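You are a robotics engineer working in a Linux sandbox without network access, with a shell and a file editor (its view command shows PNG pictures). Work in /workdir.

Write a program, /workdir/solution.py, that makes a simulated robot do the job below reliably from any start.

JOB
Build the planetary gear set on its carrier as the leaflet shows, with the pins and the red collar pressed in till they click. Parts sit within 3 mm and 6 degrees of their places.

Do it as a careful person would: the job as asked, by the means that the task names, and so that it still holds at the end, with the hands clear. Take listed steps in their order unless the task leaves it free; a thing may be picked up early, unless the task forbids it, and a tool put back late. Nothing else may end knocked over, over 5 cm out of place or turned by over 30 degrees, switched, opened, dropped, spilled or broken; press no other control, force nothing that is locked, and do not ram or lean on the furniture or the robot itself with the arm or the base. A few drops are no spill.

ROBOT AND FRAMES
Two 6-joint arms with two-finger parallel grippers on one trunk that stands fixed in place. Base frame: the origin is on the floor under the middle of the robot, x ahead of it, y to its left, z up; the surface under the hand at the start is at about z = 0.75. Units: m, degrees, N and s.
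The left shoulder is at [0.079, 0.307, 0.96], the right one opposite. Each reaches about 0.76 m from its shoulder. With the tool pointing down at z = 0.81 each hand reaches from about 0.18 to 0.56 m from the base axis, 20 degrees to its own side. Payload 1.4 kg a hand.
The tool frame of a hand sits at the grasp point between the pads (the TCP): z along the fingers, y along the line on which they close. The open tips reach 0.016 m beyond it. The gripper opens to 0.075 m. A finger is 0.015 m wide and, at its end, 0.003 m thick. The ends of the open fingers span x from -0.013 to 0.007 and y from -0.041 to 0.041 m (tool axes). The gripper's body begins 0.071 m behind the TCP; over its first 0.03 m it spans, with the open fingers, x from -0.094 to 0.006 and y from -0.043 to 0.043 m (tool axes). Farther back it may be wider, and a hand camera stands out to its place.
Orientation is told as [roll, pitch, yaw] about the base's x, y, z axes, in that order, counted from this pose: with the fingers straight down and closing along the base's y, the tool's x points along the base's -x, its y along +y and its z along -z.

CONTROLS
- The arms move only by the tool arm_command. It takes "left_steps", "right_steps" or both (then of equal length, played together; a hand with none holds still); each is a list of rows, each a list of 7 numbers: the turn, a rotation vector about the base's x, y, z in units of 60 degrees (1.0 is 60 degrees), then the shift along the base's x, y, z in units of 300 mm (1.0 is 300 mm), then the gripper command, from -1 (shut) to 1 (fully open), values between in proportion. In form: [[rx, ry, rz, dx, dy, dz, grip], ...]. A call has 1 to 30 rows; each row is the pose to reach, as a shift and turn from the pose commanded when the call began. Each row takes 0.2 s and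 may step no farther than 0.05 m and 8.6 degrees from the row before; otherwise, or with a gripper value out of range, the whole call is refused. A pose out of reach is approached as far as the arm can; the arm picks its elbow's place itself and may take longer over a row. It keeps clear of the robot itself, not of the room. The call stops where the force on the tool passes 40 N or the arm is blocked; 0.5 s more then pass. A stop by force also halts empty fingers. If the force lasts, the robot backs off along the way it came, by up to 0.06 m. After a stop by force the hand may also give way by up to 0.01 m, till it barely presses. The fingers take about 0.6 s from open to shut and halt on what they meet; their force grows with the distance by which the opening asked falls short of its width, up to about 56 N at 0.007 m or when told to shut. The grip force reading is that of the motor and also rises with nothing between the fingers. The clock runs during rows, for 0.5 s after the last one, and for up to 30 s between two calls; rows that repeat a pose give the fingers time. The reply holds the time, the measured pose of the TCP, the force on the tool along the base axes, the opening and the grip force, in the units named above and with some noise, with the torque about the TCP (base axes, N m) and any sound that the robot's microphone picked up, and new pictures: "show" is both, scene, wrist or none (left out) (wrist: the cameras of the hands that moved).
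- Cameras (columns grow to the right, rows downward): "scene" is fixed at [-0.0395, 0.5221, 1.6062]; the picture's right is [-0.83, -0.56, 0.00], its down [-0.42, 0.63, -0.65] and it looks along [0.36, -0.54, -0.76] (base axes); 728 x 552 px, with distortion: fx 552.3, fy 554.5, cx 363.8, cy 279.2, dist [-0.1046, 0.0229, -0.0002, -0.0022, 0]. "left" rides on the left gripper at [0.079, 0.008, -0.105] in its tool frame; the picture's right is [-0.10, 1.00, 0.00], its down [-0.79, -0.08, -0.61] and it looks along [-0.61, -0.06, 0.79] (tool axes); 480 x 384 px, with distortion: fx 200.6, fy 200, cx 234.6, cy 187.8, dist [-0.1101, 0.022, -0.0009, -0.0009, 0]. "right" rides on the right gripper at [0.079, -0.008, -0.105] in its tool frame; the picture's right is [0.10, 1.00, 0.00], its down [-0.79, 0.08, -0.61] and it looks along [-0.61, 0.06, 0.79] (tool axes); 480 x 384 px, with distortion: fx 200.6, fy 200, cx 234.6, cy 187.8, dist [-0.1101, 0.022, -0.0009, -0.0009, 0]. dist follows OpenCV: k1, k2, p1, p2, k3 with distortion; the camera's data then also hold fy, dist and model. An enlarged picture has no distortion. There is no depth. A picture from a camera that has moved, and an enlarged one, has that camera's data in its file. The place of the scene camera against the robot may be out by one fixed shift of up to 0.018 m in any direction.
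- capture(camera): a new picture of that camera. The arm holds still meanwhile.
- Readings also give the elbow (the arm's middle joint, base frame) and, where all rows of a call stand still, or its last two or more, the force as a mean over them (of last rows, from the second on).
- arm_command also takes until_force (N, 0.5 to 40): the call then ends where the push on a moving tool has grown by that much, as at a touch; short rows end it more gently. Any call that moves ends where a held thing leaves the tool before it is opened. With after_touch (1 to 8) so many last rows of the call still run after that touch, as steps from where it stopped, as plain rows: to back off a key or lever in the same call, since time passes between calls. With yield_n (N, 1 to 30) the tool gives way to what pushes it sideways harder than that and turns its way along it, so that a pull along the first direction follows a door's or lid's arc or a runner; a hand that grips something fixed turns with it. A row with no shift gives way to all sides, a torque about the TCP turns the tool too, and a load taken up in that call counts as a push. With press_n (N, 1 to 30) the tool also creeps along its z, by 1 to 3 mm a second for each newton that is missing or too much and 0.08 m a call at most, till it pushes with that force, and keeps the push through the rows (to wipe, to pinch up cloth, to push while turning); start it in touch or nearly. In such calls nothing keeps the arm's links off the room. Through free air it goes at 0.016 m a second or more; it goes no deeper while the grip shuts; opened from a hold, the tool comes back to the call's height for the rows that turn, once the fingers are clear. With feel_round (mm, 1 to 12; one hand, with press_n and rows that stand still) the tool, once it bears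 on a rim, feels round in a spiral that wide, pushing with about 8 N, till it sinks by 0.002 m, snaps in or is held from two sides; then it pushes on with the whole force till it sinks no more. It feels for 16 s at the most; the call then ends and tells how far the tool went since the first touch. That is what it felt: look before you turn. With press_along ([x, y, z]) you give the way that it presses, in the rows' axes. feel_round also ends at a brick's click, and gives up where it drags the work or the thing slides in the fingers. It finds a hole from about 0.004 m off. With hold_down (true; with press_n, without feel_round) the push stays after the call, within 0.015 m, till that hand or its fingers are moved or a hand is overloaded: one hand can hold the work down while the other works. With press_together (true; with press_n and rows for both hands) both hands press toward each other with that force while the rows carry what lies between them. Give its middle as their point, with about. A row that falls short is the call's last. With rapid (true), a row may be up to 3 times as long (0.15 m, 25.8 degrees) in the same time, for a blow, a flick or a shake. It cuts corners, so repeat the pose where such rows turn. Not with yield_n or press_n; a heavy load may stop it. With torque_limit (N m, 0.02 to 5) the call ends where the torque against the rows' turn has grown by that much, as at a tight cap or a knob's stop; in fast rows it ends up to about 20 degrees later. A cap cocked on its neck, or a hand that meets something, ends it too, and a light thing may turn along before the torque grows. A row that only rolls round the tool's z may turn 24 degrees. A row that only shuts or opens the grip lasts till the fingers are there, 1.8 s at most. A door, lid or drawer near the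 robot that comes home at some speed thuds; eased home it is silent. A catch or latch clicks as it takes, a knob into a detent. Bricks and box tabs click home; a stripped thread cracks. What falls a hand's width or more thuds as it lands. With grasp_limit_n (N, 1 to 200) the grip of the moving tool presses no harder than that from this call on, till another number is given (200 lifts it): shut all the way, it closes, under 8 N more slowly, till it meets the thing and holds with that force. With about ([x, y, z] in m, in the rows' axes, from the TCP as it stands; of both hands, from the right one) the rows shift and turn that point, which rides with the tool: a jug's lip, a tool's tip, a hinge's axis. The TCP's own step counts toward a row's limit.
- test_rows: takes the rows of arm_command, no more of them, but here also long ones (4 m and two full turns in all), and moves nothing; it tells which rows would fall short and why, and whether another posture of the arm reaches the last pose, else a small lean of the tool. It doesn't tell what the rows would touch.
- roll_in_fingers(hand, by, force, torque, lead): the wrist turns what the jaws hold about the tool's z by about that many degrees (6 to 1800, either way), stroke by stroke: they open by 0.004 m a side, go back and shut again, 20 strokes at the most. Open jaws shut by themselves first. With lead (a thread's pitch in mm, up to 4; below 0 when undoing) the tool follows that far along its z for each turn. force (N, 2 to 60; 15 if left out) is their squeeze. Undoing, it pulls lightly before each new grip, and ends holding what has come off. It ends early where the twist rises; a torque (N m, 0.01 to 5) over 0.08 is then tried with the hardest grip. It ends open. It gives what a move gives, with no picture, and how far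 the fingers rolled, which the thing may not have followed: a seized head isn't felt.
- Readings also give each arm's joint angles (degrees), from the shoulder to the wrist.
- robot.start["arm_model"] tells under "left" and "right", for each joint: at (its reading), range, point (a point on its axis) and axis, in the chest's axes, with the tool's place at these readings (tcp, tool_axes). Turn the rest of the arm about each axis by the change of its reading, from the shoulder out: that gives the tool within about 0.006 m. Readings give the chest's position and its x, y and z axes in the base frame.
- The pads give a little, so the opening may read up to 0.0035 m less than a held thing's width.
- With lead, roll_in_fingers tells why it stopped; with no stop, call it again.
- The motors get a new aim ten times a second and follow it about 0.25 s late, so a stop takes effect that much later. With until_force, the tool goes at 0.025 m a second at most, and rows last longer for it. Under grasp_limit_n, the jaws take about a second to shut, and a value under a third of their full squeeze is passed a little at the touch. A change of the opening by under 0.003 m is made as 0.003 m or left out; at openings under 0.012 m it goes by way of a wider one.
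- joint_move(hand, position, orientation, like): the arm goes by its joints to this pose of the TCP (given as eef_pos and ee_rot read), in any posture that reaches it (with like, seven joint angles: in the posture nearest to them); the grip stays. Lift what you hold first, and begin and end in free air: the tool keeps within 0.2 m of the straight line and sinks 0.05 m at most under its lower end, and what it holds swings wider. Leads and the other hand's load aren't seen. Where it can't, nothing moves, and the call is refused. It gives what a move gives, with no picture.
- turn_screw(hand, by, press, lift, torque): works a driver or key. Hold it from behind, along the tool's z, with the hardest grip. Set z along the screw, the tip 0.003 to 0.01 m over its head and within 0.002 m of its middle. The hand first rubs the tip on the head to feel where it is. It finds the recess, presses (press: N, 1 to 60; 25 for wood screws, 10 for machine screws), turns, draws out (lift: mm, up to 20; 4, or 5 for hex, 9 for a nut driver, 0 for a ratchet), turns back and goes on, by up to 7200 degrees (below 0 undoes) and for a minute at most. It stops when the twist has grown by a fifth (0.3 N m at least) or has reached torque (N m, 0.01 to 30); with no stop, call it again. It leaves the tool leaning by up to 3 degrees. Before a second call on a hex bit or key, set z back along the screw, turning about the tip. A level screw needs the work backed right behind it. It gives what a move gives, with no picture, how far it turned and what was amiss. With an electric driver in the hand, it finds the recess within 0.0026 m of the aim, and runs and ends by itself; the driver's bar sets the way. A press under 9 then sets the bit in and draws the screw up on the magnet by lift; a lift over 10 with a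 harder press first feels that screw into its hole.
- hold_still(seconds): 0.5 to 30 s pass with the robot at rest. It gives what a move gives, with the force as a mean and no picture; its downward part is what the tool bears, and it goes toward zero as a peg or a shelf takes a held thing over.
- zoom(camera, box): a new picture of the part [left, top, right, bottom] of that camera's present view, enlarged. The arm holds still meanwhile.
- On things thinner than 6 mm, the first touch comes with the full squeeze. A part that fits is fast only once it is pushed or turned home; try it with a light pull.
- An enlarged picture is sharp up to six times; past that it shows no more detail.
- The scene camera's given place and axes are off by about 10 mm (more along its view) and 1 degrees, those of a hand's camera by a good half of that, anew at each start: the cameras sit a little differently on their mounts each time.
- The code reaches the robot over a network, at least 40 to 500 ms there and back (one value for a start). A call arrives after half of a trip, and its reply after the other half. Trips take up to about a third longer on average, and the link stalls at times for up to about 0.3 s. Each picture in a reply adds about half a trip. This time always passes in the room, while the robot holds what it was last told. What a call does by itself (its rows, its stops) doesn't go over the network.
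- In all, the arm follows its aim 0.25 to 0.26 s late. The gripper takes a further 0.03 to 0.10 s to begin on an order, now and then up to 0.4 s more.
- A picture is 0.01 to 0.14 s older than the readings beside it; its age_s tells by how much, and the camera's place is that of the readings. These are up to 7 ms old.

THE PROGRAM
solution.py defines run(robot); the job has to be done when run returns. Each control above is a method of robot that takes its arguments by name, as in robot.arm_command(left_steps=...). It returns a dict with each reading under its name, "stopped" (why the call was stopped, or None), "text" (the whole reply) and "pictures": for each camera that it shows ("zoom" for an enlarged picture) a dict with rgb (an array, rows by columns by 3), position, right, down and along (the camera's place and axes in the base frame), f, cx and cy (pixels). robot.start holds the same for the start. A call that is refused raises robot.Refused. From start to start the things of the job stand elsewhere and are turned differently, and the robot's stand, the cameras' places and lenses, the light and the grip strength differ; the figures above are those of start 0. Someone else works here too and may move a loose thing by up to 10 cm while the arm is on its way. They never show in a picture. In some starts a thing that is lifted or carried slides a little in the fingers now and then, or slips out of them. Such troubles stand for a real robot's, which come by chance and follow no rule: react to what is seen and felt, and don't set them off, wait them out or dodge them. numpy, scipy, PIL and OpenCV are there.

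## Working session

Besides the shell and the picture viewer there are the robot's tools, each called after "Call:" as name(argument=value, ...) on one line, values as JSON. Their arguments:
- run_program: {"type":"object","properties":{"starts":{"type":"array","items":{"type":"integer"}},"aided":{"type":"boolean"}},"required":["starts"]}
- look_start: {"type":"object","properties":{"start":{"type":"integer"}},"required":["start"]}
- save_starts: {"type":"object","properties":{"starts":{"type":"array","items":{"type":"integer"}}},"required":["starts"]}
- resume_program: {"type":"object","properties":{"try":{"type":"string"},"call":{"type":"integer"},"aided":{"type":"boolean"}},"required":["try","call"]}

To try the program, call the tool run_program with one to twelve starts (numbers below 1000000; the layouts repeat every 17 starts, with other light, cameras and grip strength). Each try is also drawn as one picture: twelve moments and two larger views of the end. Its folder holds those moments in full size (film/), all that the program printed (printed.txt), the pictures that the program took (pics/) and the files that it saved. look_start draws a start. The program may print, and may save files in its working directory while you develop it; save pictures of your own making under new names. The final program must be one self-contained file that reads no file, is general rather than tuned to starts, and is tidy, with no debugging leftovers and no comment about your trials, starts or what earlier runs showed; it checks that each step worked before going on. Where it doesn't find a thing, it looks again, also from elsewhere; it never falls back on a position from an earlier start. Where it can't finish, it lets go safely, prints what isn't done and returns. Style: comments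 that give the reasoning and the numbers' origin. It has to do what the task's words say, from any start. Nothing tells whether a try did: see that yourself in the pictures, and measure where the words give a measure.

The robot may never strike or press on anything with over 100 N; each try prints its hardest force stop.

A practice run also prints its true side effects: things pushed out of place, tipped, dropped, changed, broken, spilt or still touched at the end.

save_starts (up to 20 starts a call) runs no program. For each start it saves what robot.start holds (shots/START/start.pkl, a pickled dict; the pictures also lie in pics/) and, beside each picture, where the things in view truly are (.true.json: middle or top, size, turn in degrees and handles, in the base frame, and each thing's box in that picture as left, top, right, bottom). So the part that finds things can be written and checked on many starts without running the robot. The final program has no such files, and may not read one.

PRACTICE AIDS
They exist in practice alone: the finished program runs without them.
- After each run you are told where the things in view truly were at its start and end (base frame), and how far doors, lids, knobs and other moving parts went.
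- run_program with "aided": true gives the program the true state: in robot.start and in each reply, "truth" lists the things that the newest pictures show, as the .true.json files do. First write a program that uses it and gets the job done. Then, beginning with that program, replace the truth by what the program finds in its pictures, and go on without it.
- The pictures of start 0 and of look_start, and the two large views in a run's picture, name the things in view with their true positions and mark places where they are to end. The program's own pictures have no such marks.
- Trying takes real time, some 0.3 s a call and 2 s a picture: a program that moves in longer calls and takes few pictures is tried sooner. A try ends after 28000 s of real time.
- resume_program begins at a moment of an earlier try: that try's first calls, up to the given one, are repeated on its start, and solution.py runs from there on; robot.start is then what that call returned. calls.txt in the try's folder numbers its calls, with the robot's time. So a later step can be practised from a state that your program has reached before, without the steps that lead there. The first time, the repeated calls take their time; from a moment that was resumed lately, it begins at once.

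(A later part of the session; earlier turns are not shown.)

View /workdir/v/all226.png

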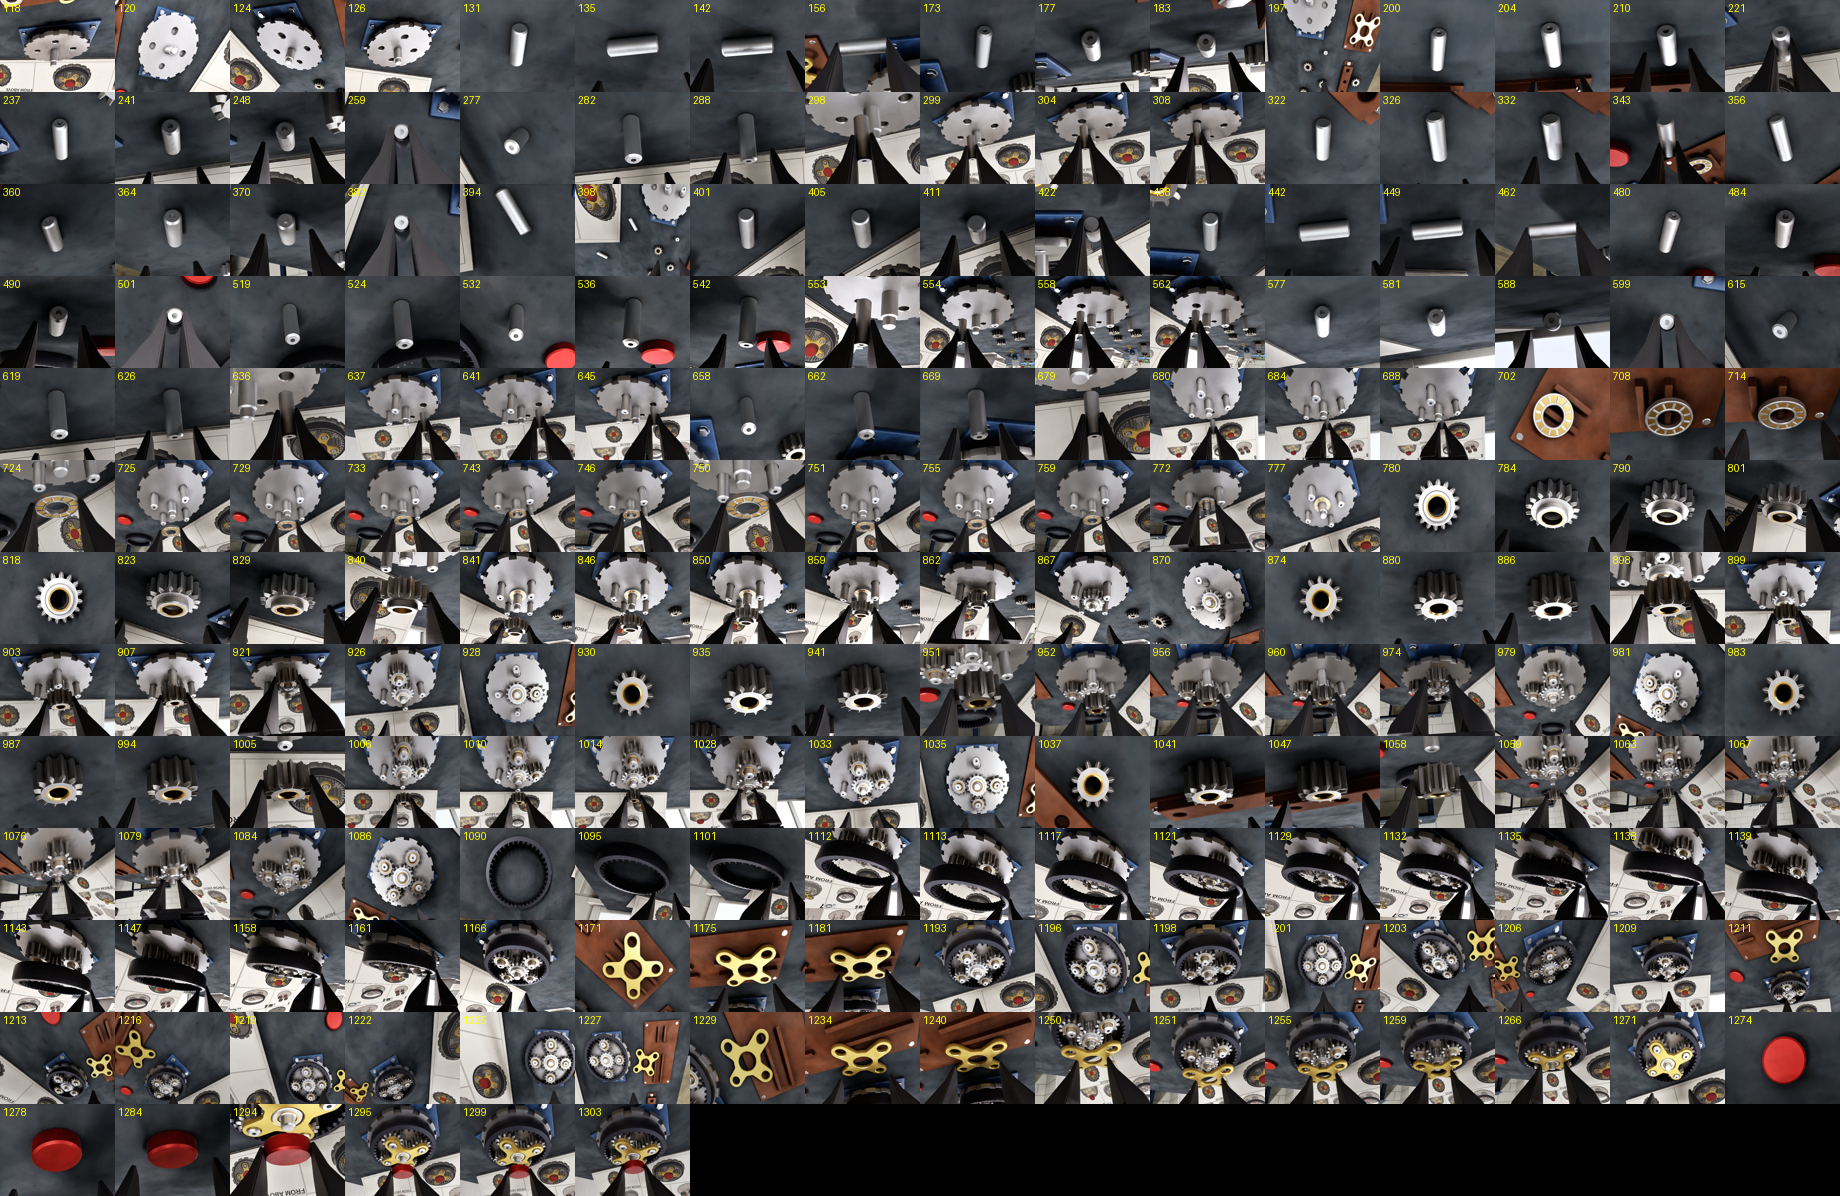

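View /workdir/v/all228.png

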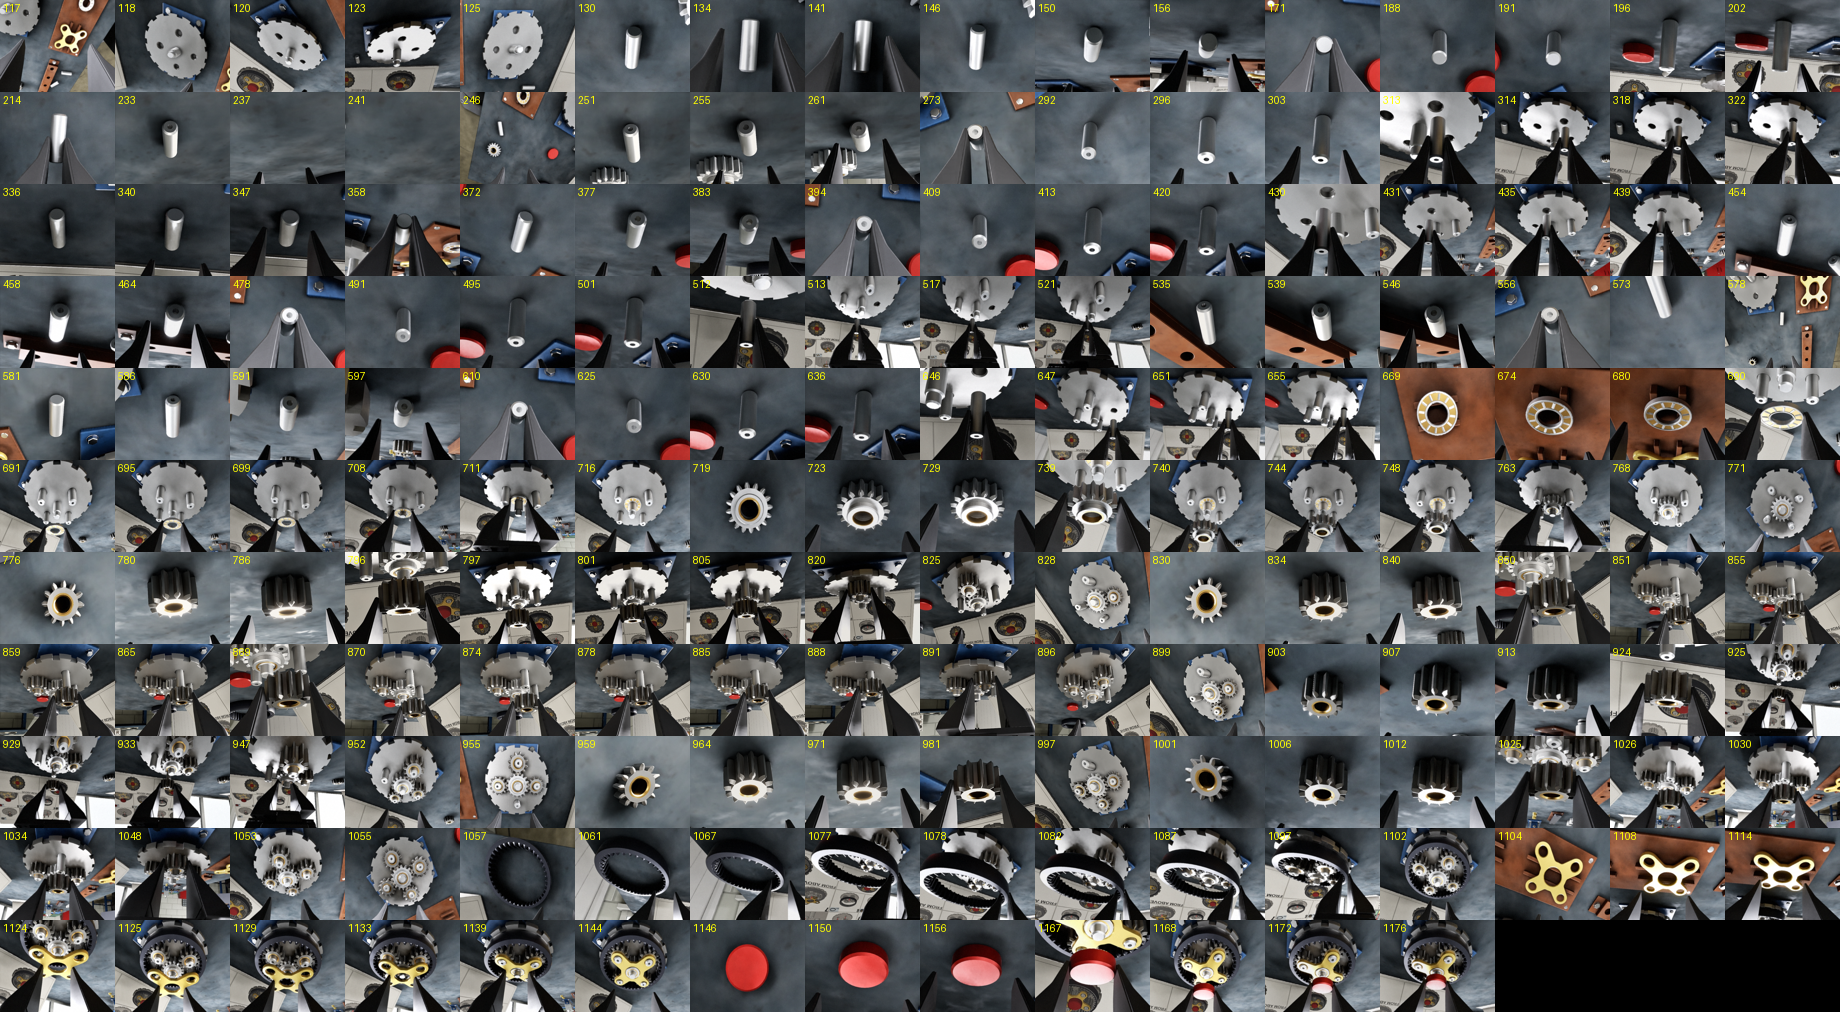

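View /workdir/v/all217.png

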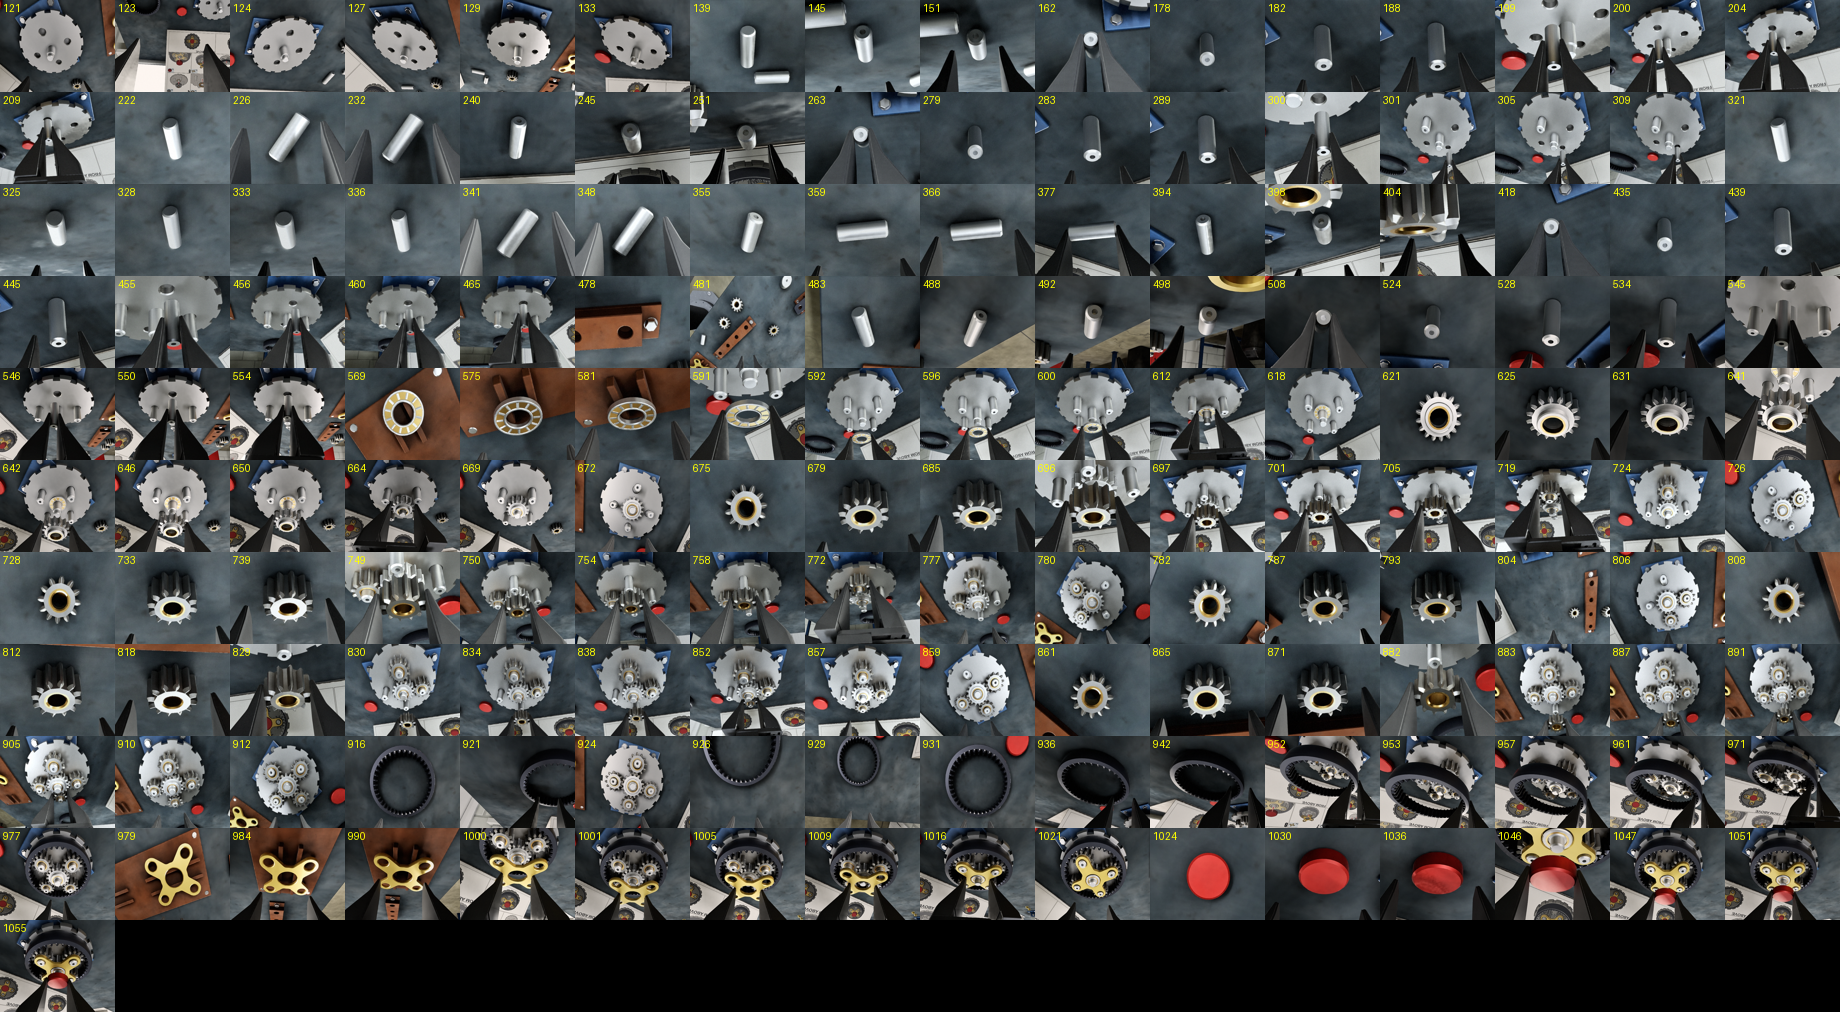

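View /workdir/v/all216.png

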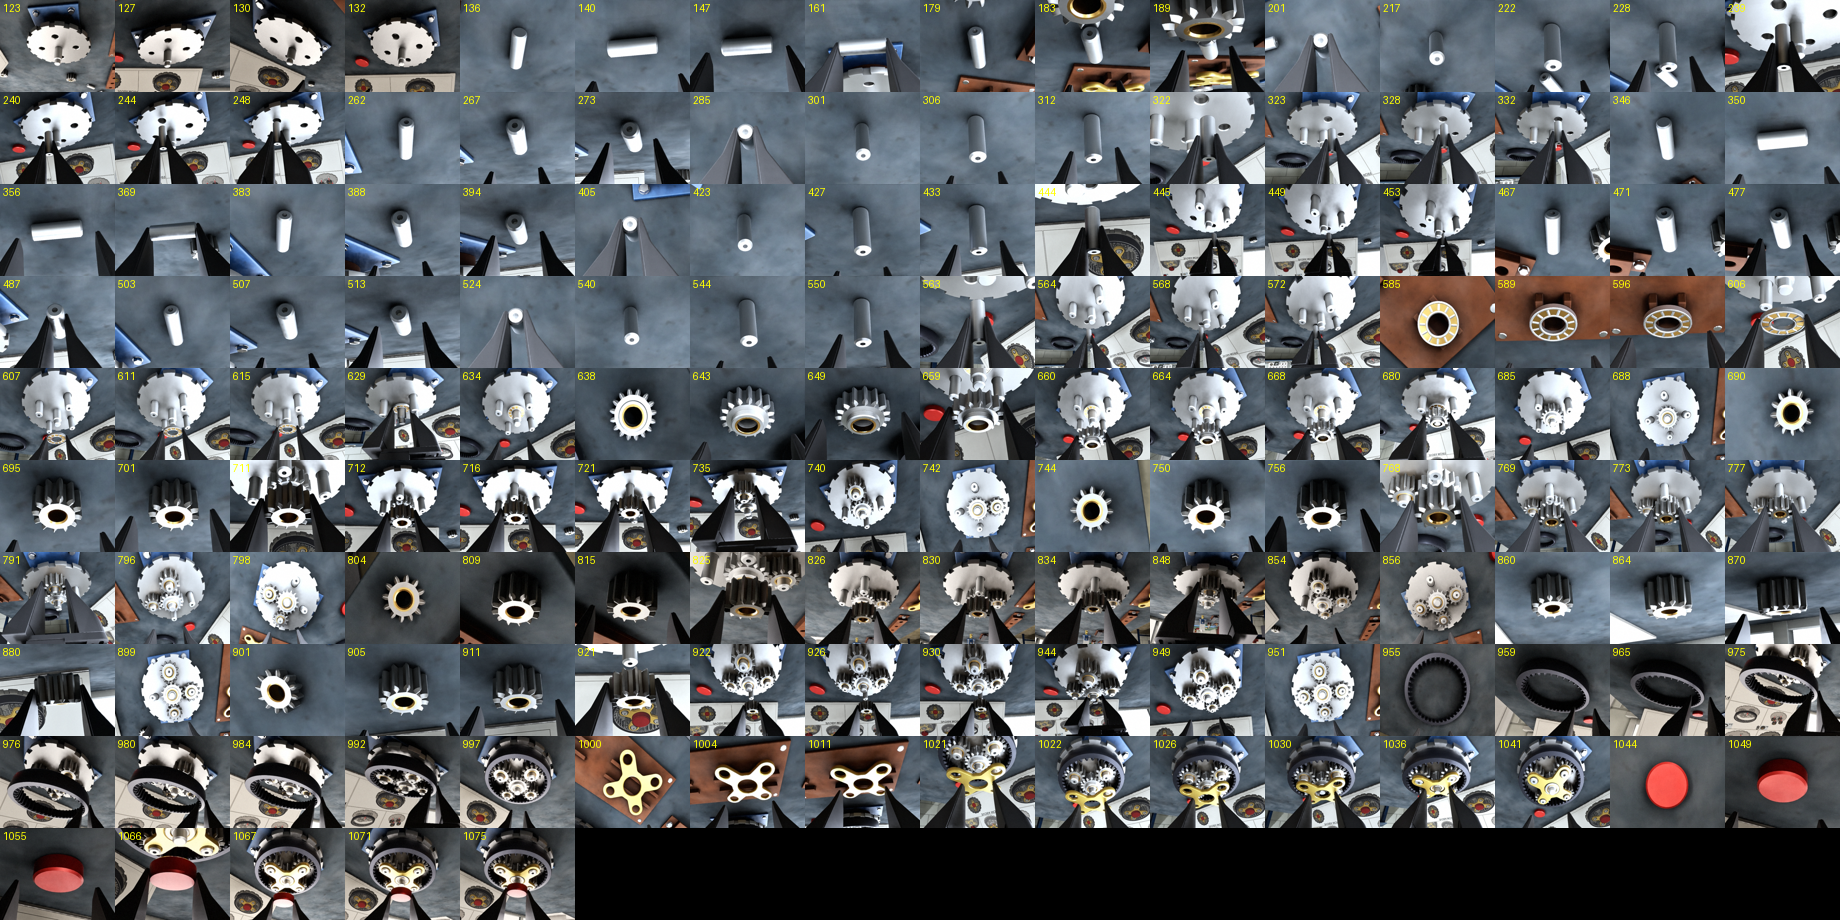

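View /workdir/v/all219.png

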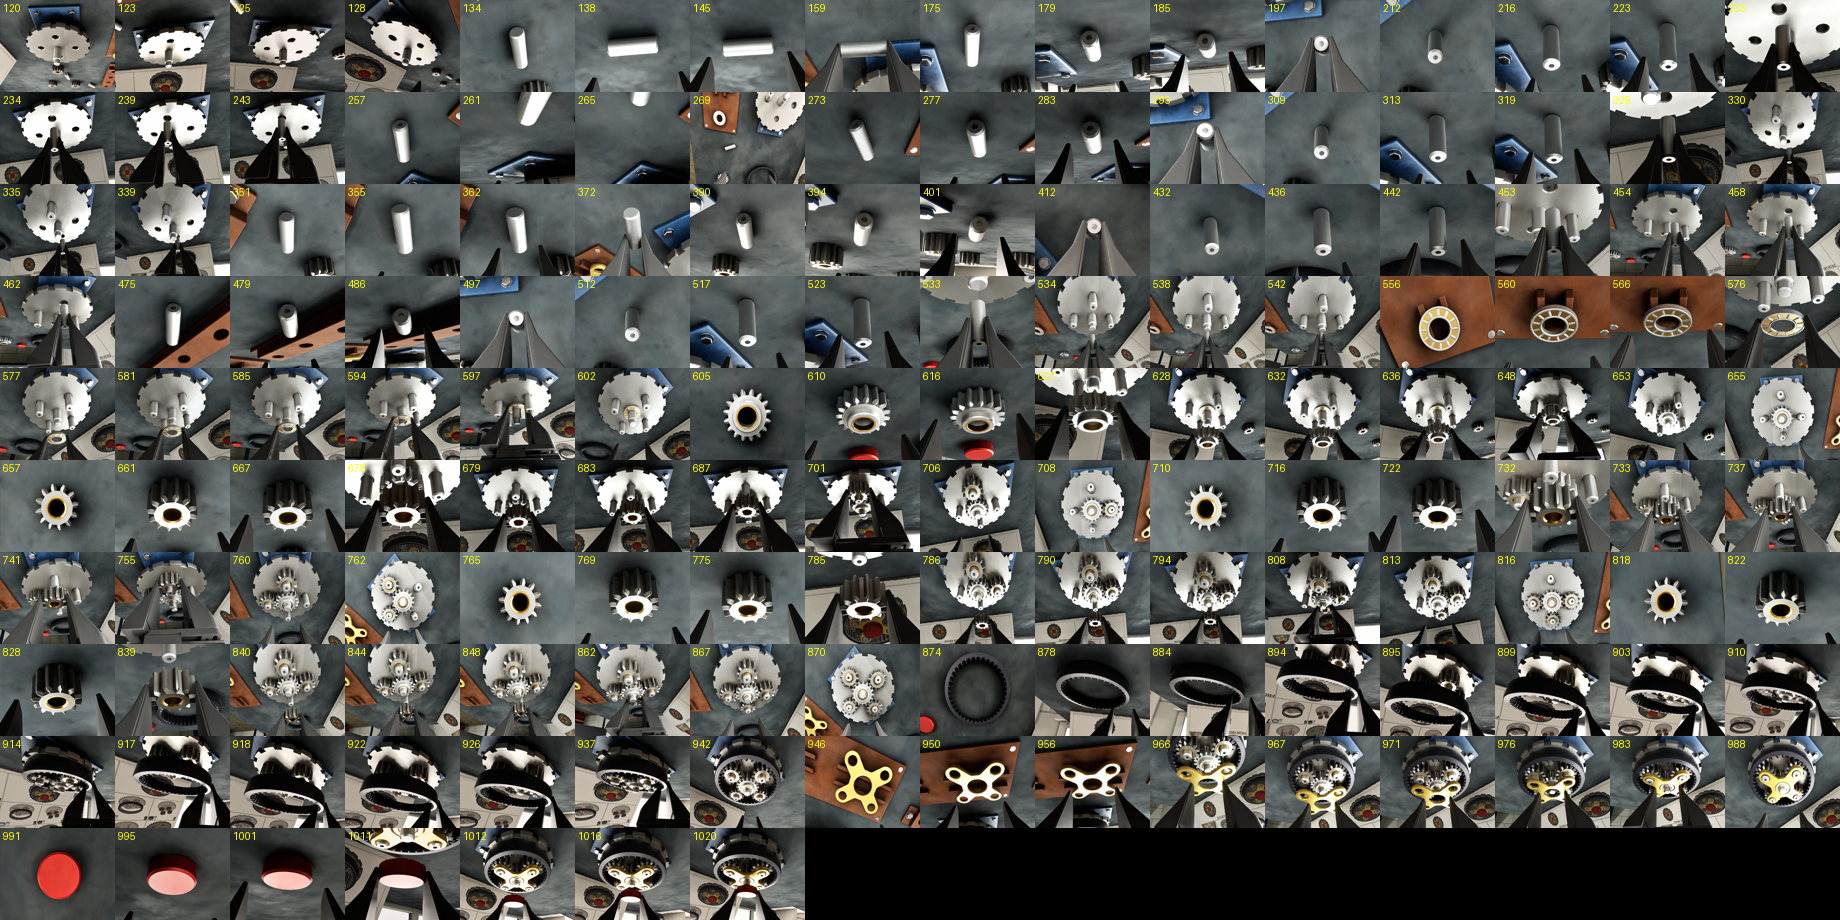

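View /workdir/v/all222.png

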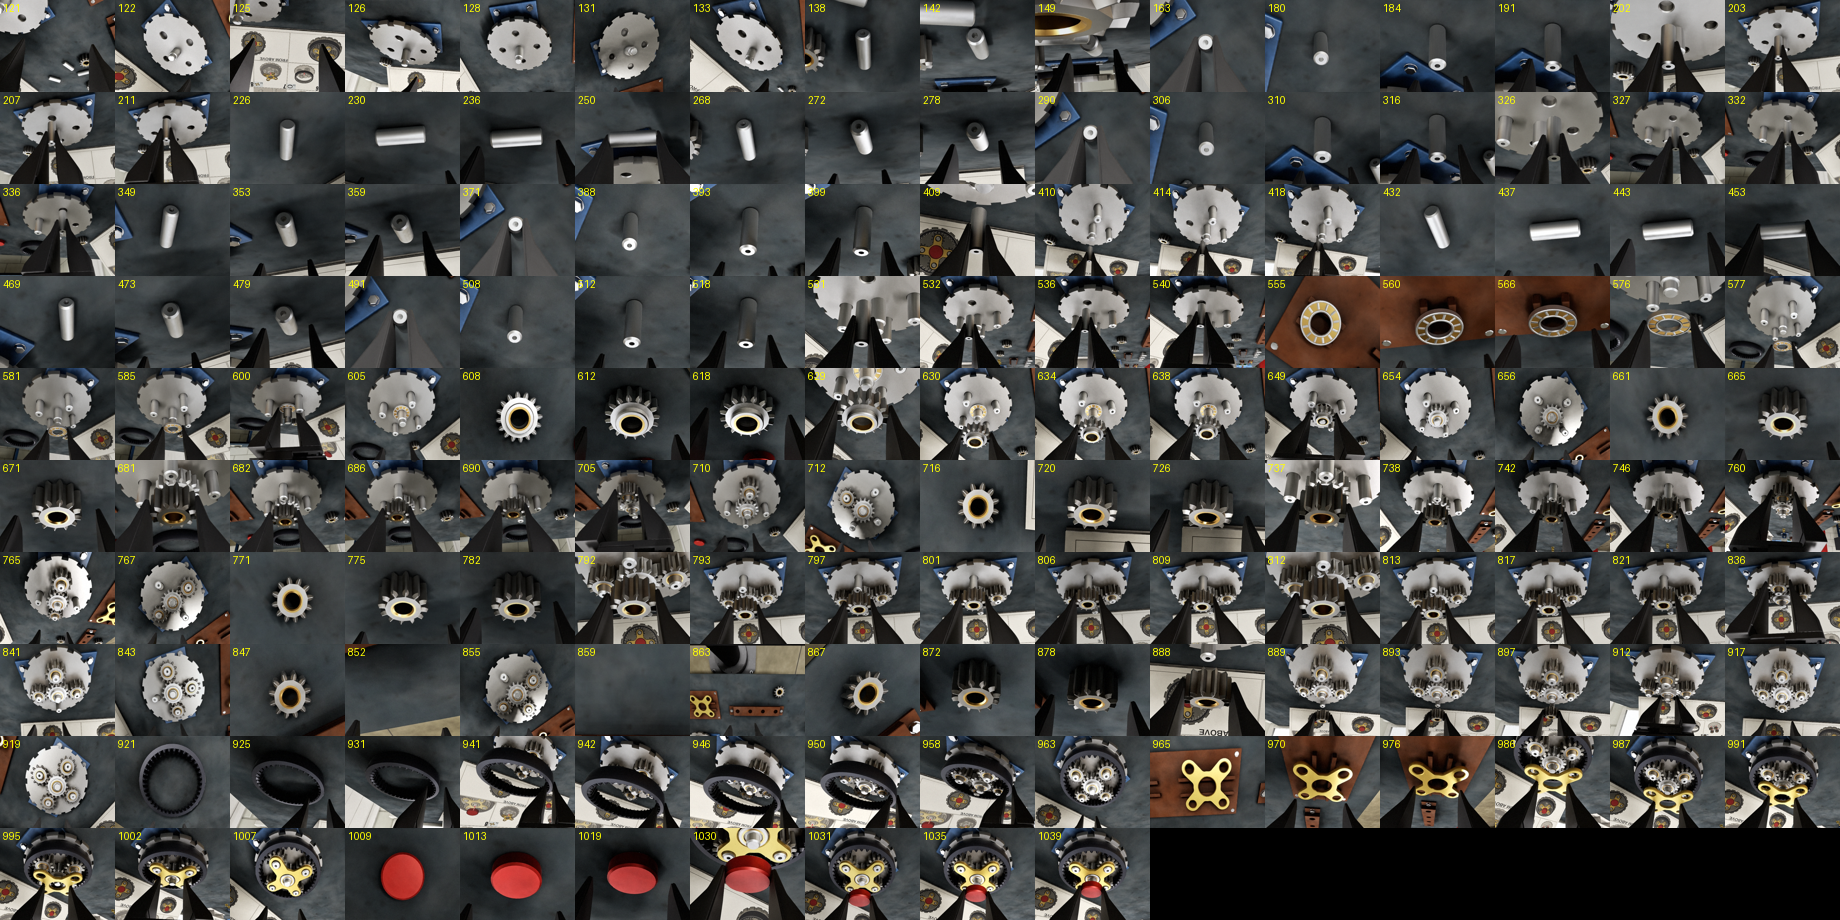

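View /workdir/v/all224.png

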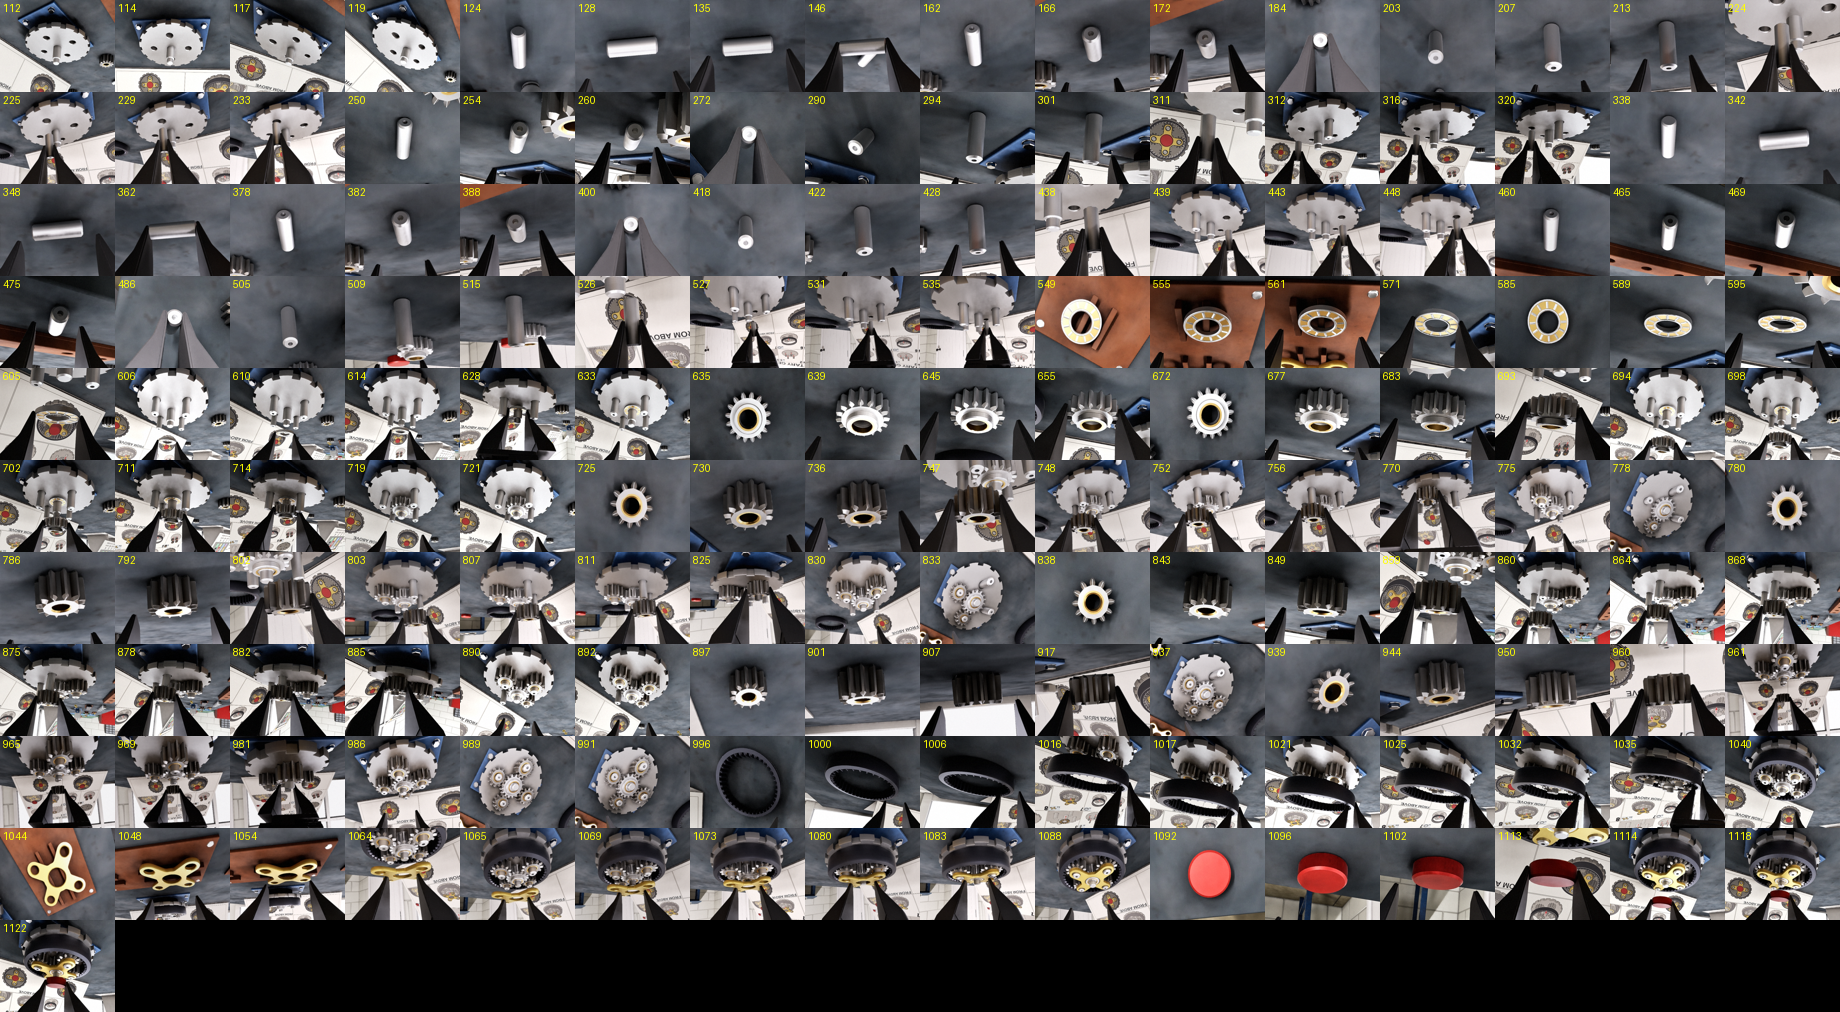

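View /workdir/v/all230.png

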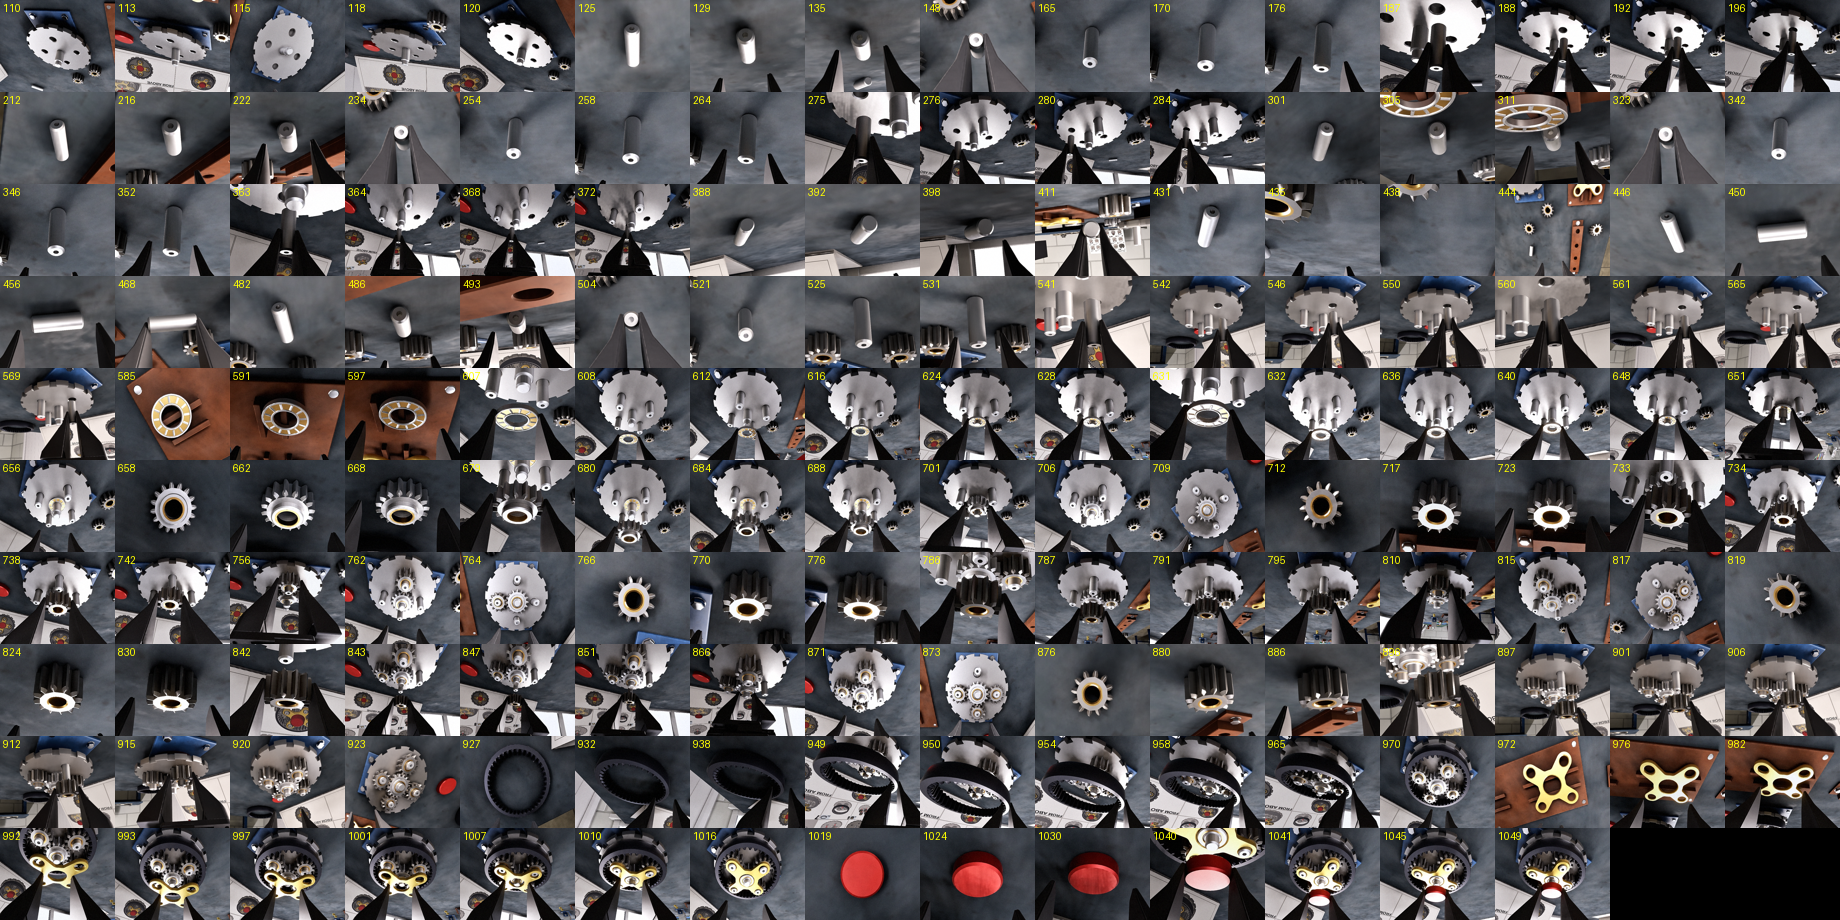

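View /workdir/v/all235.png

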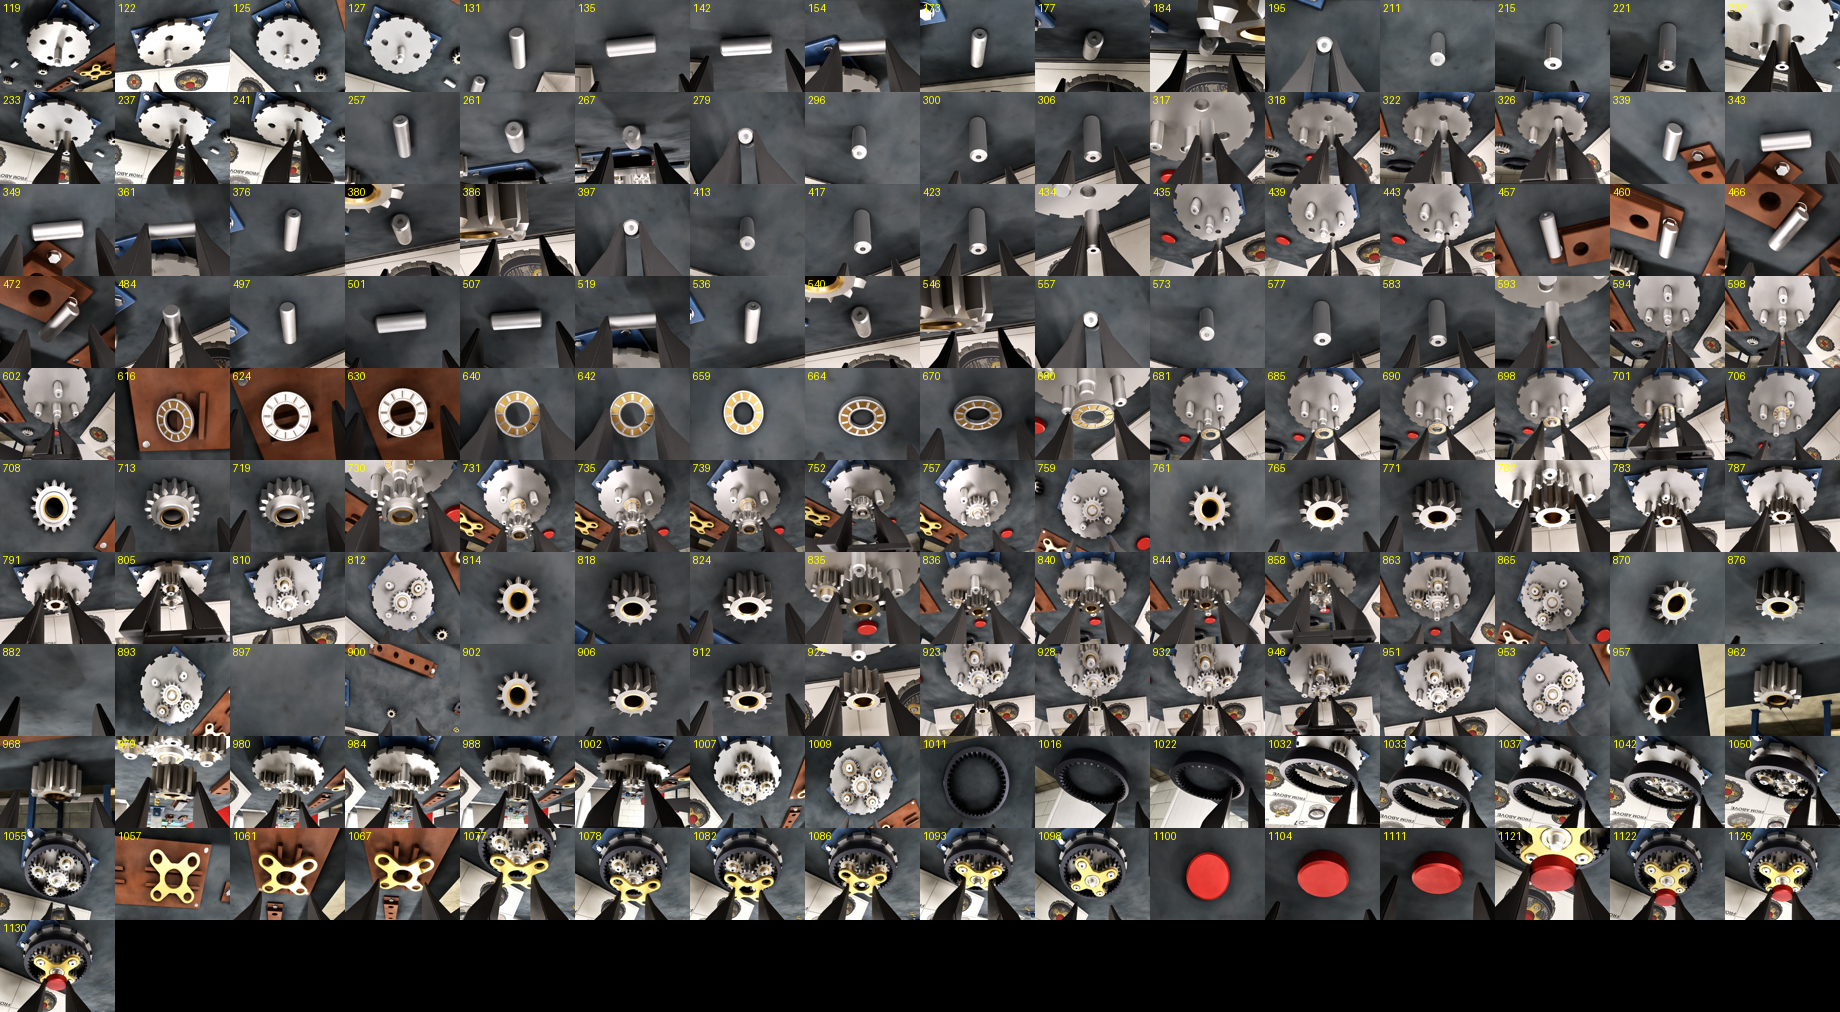

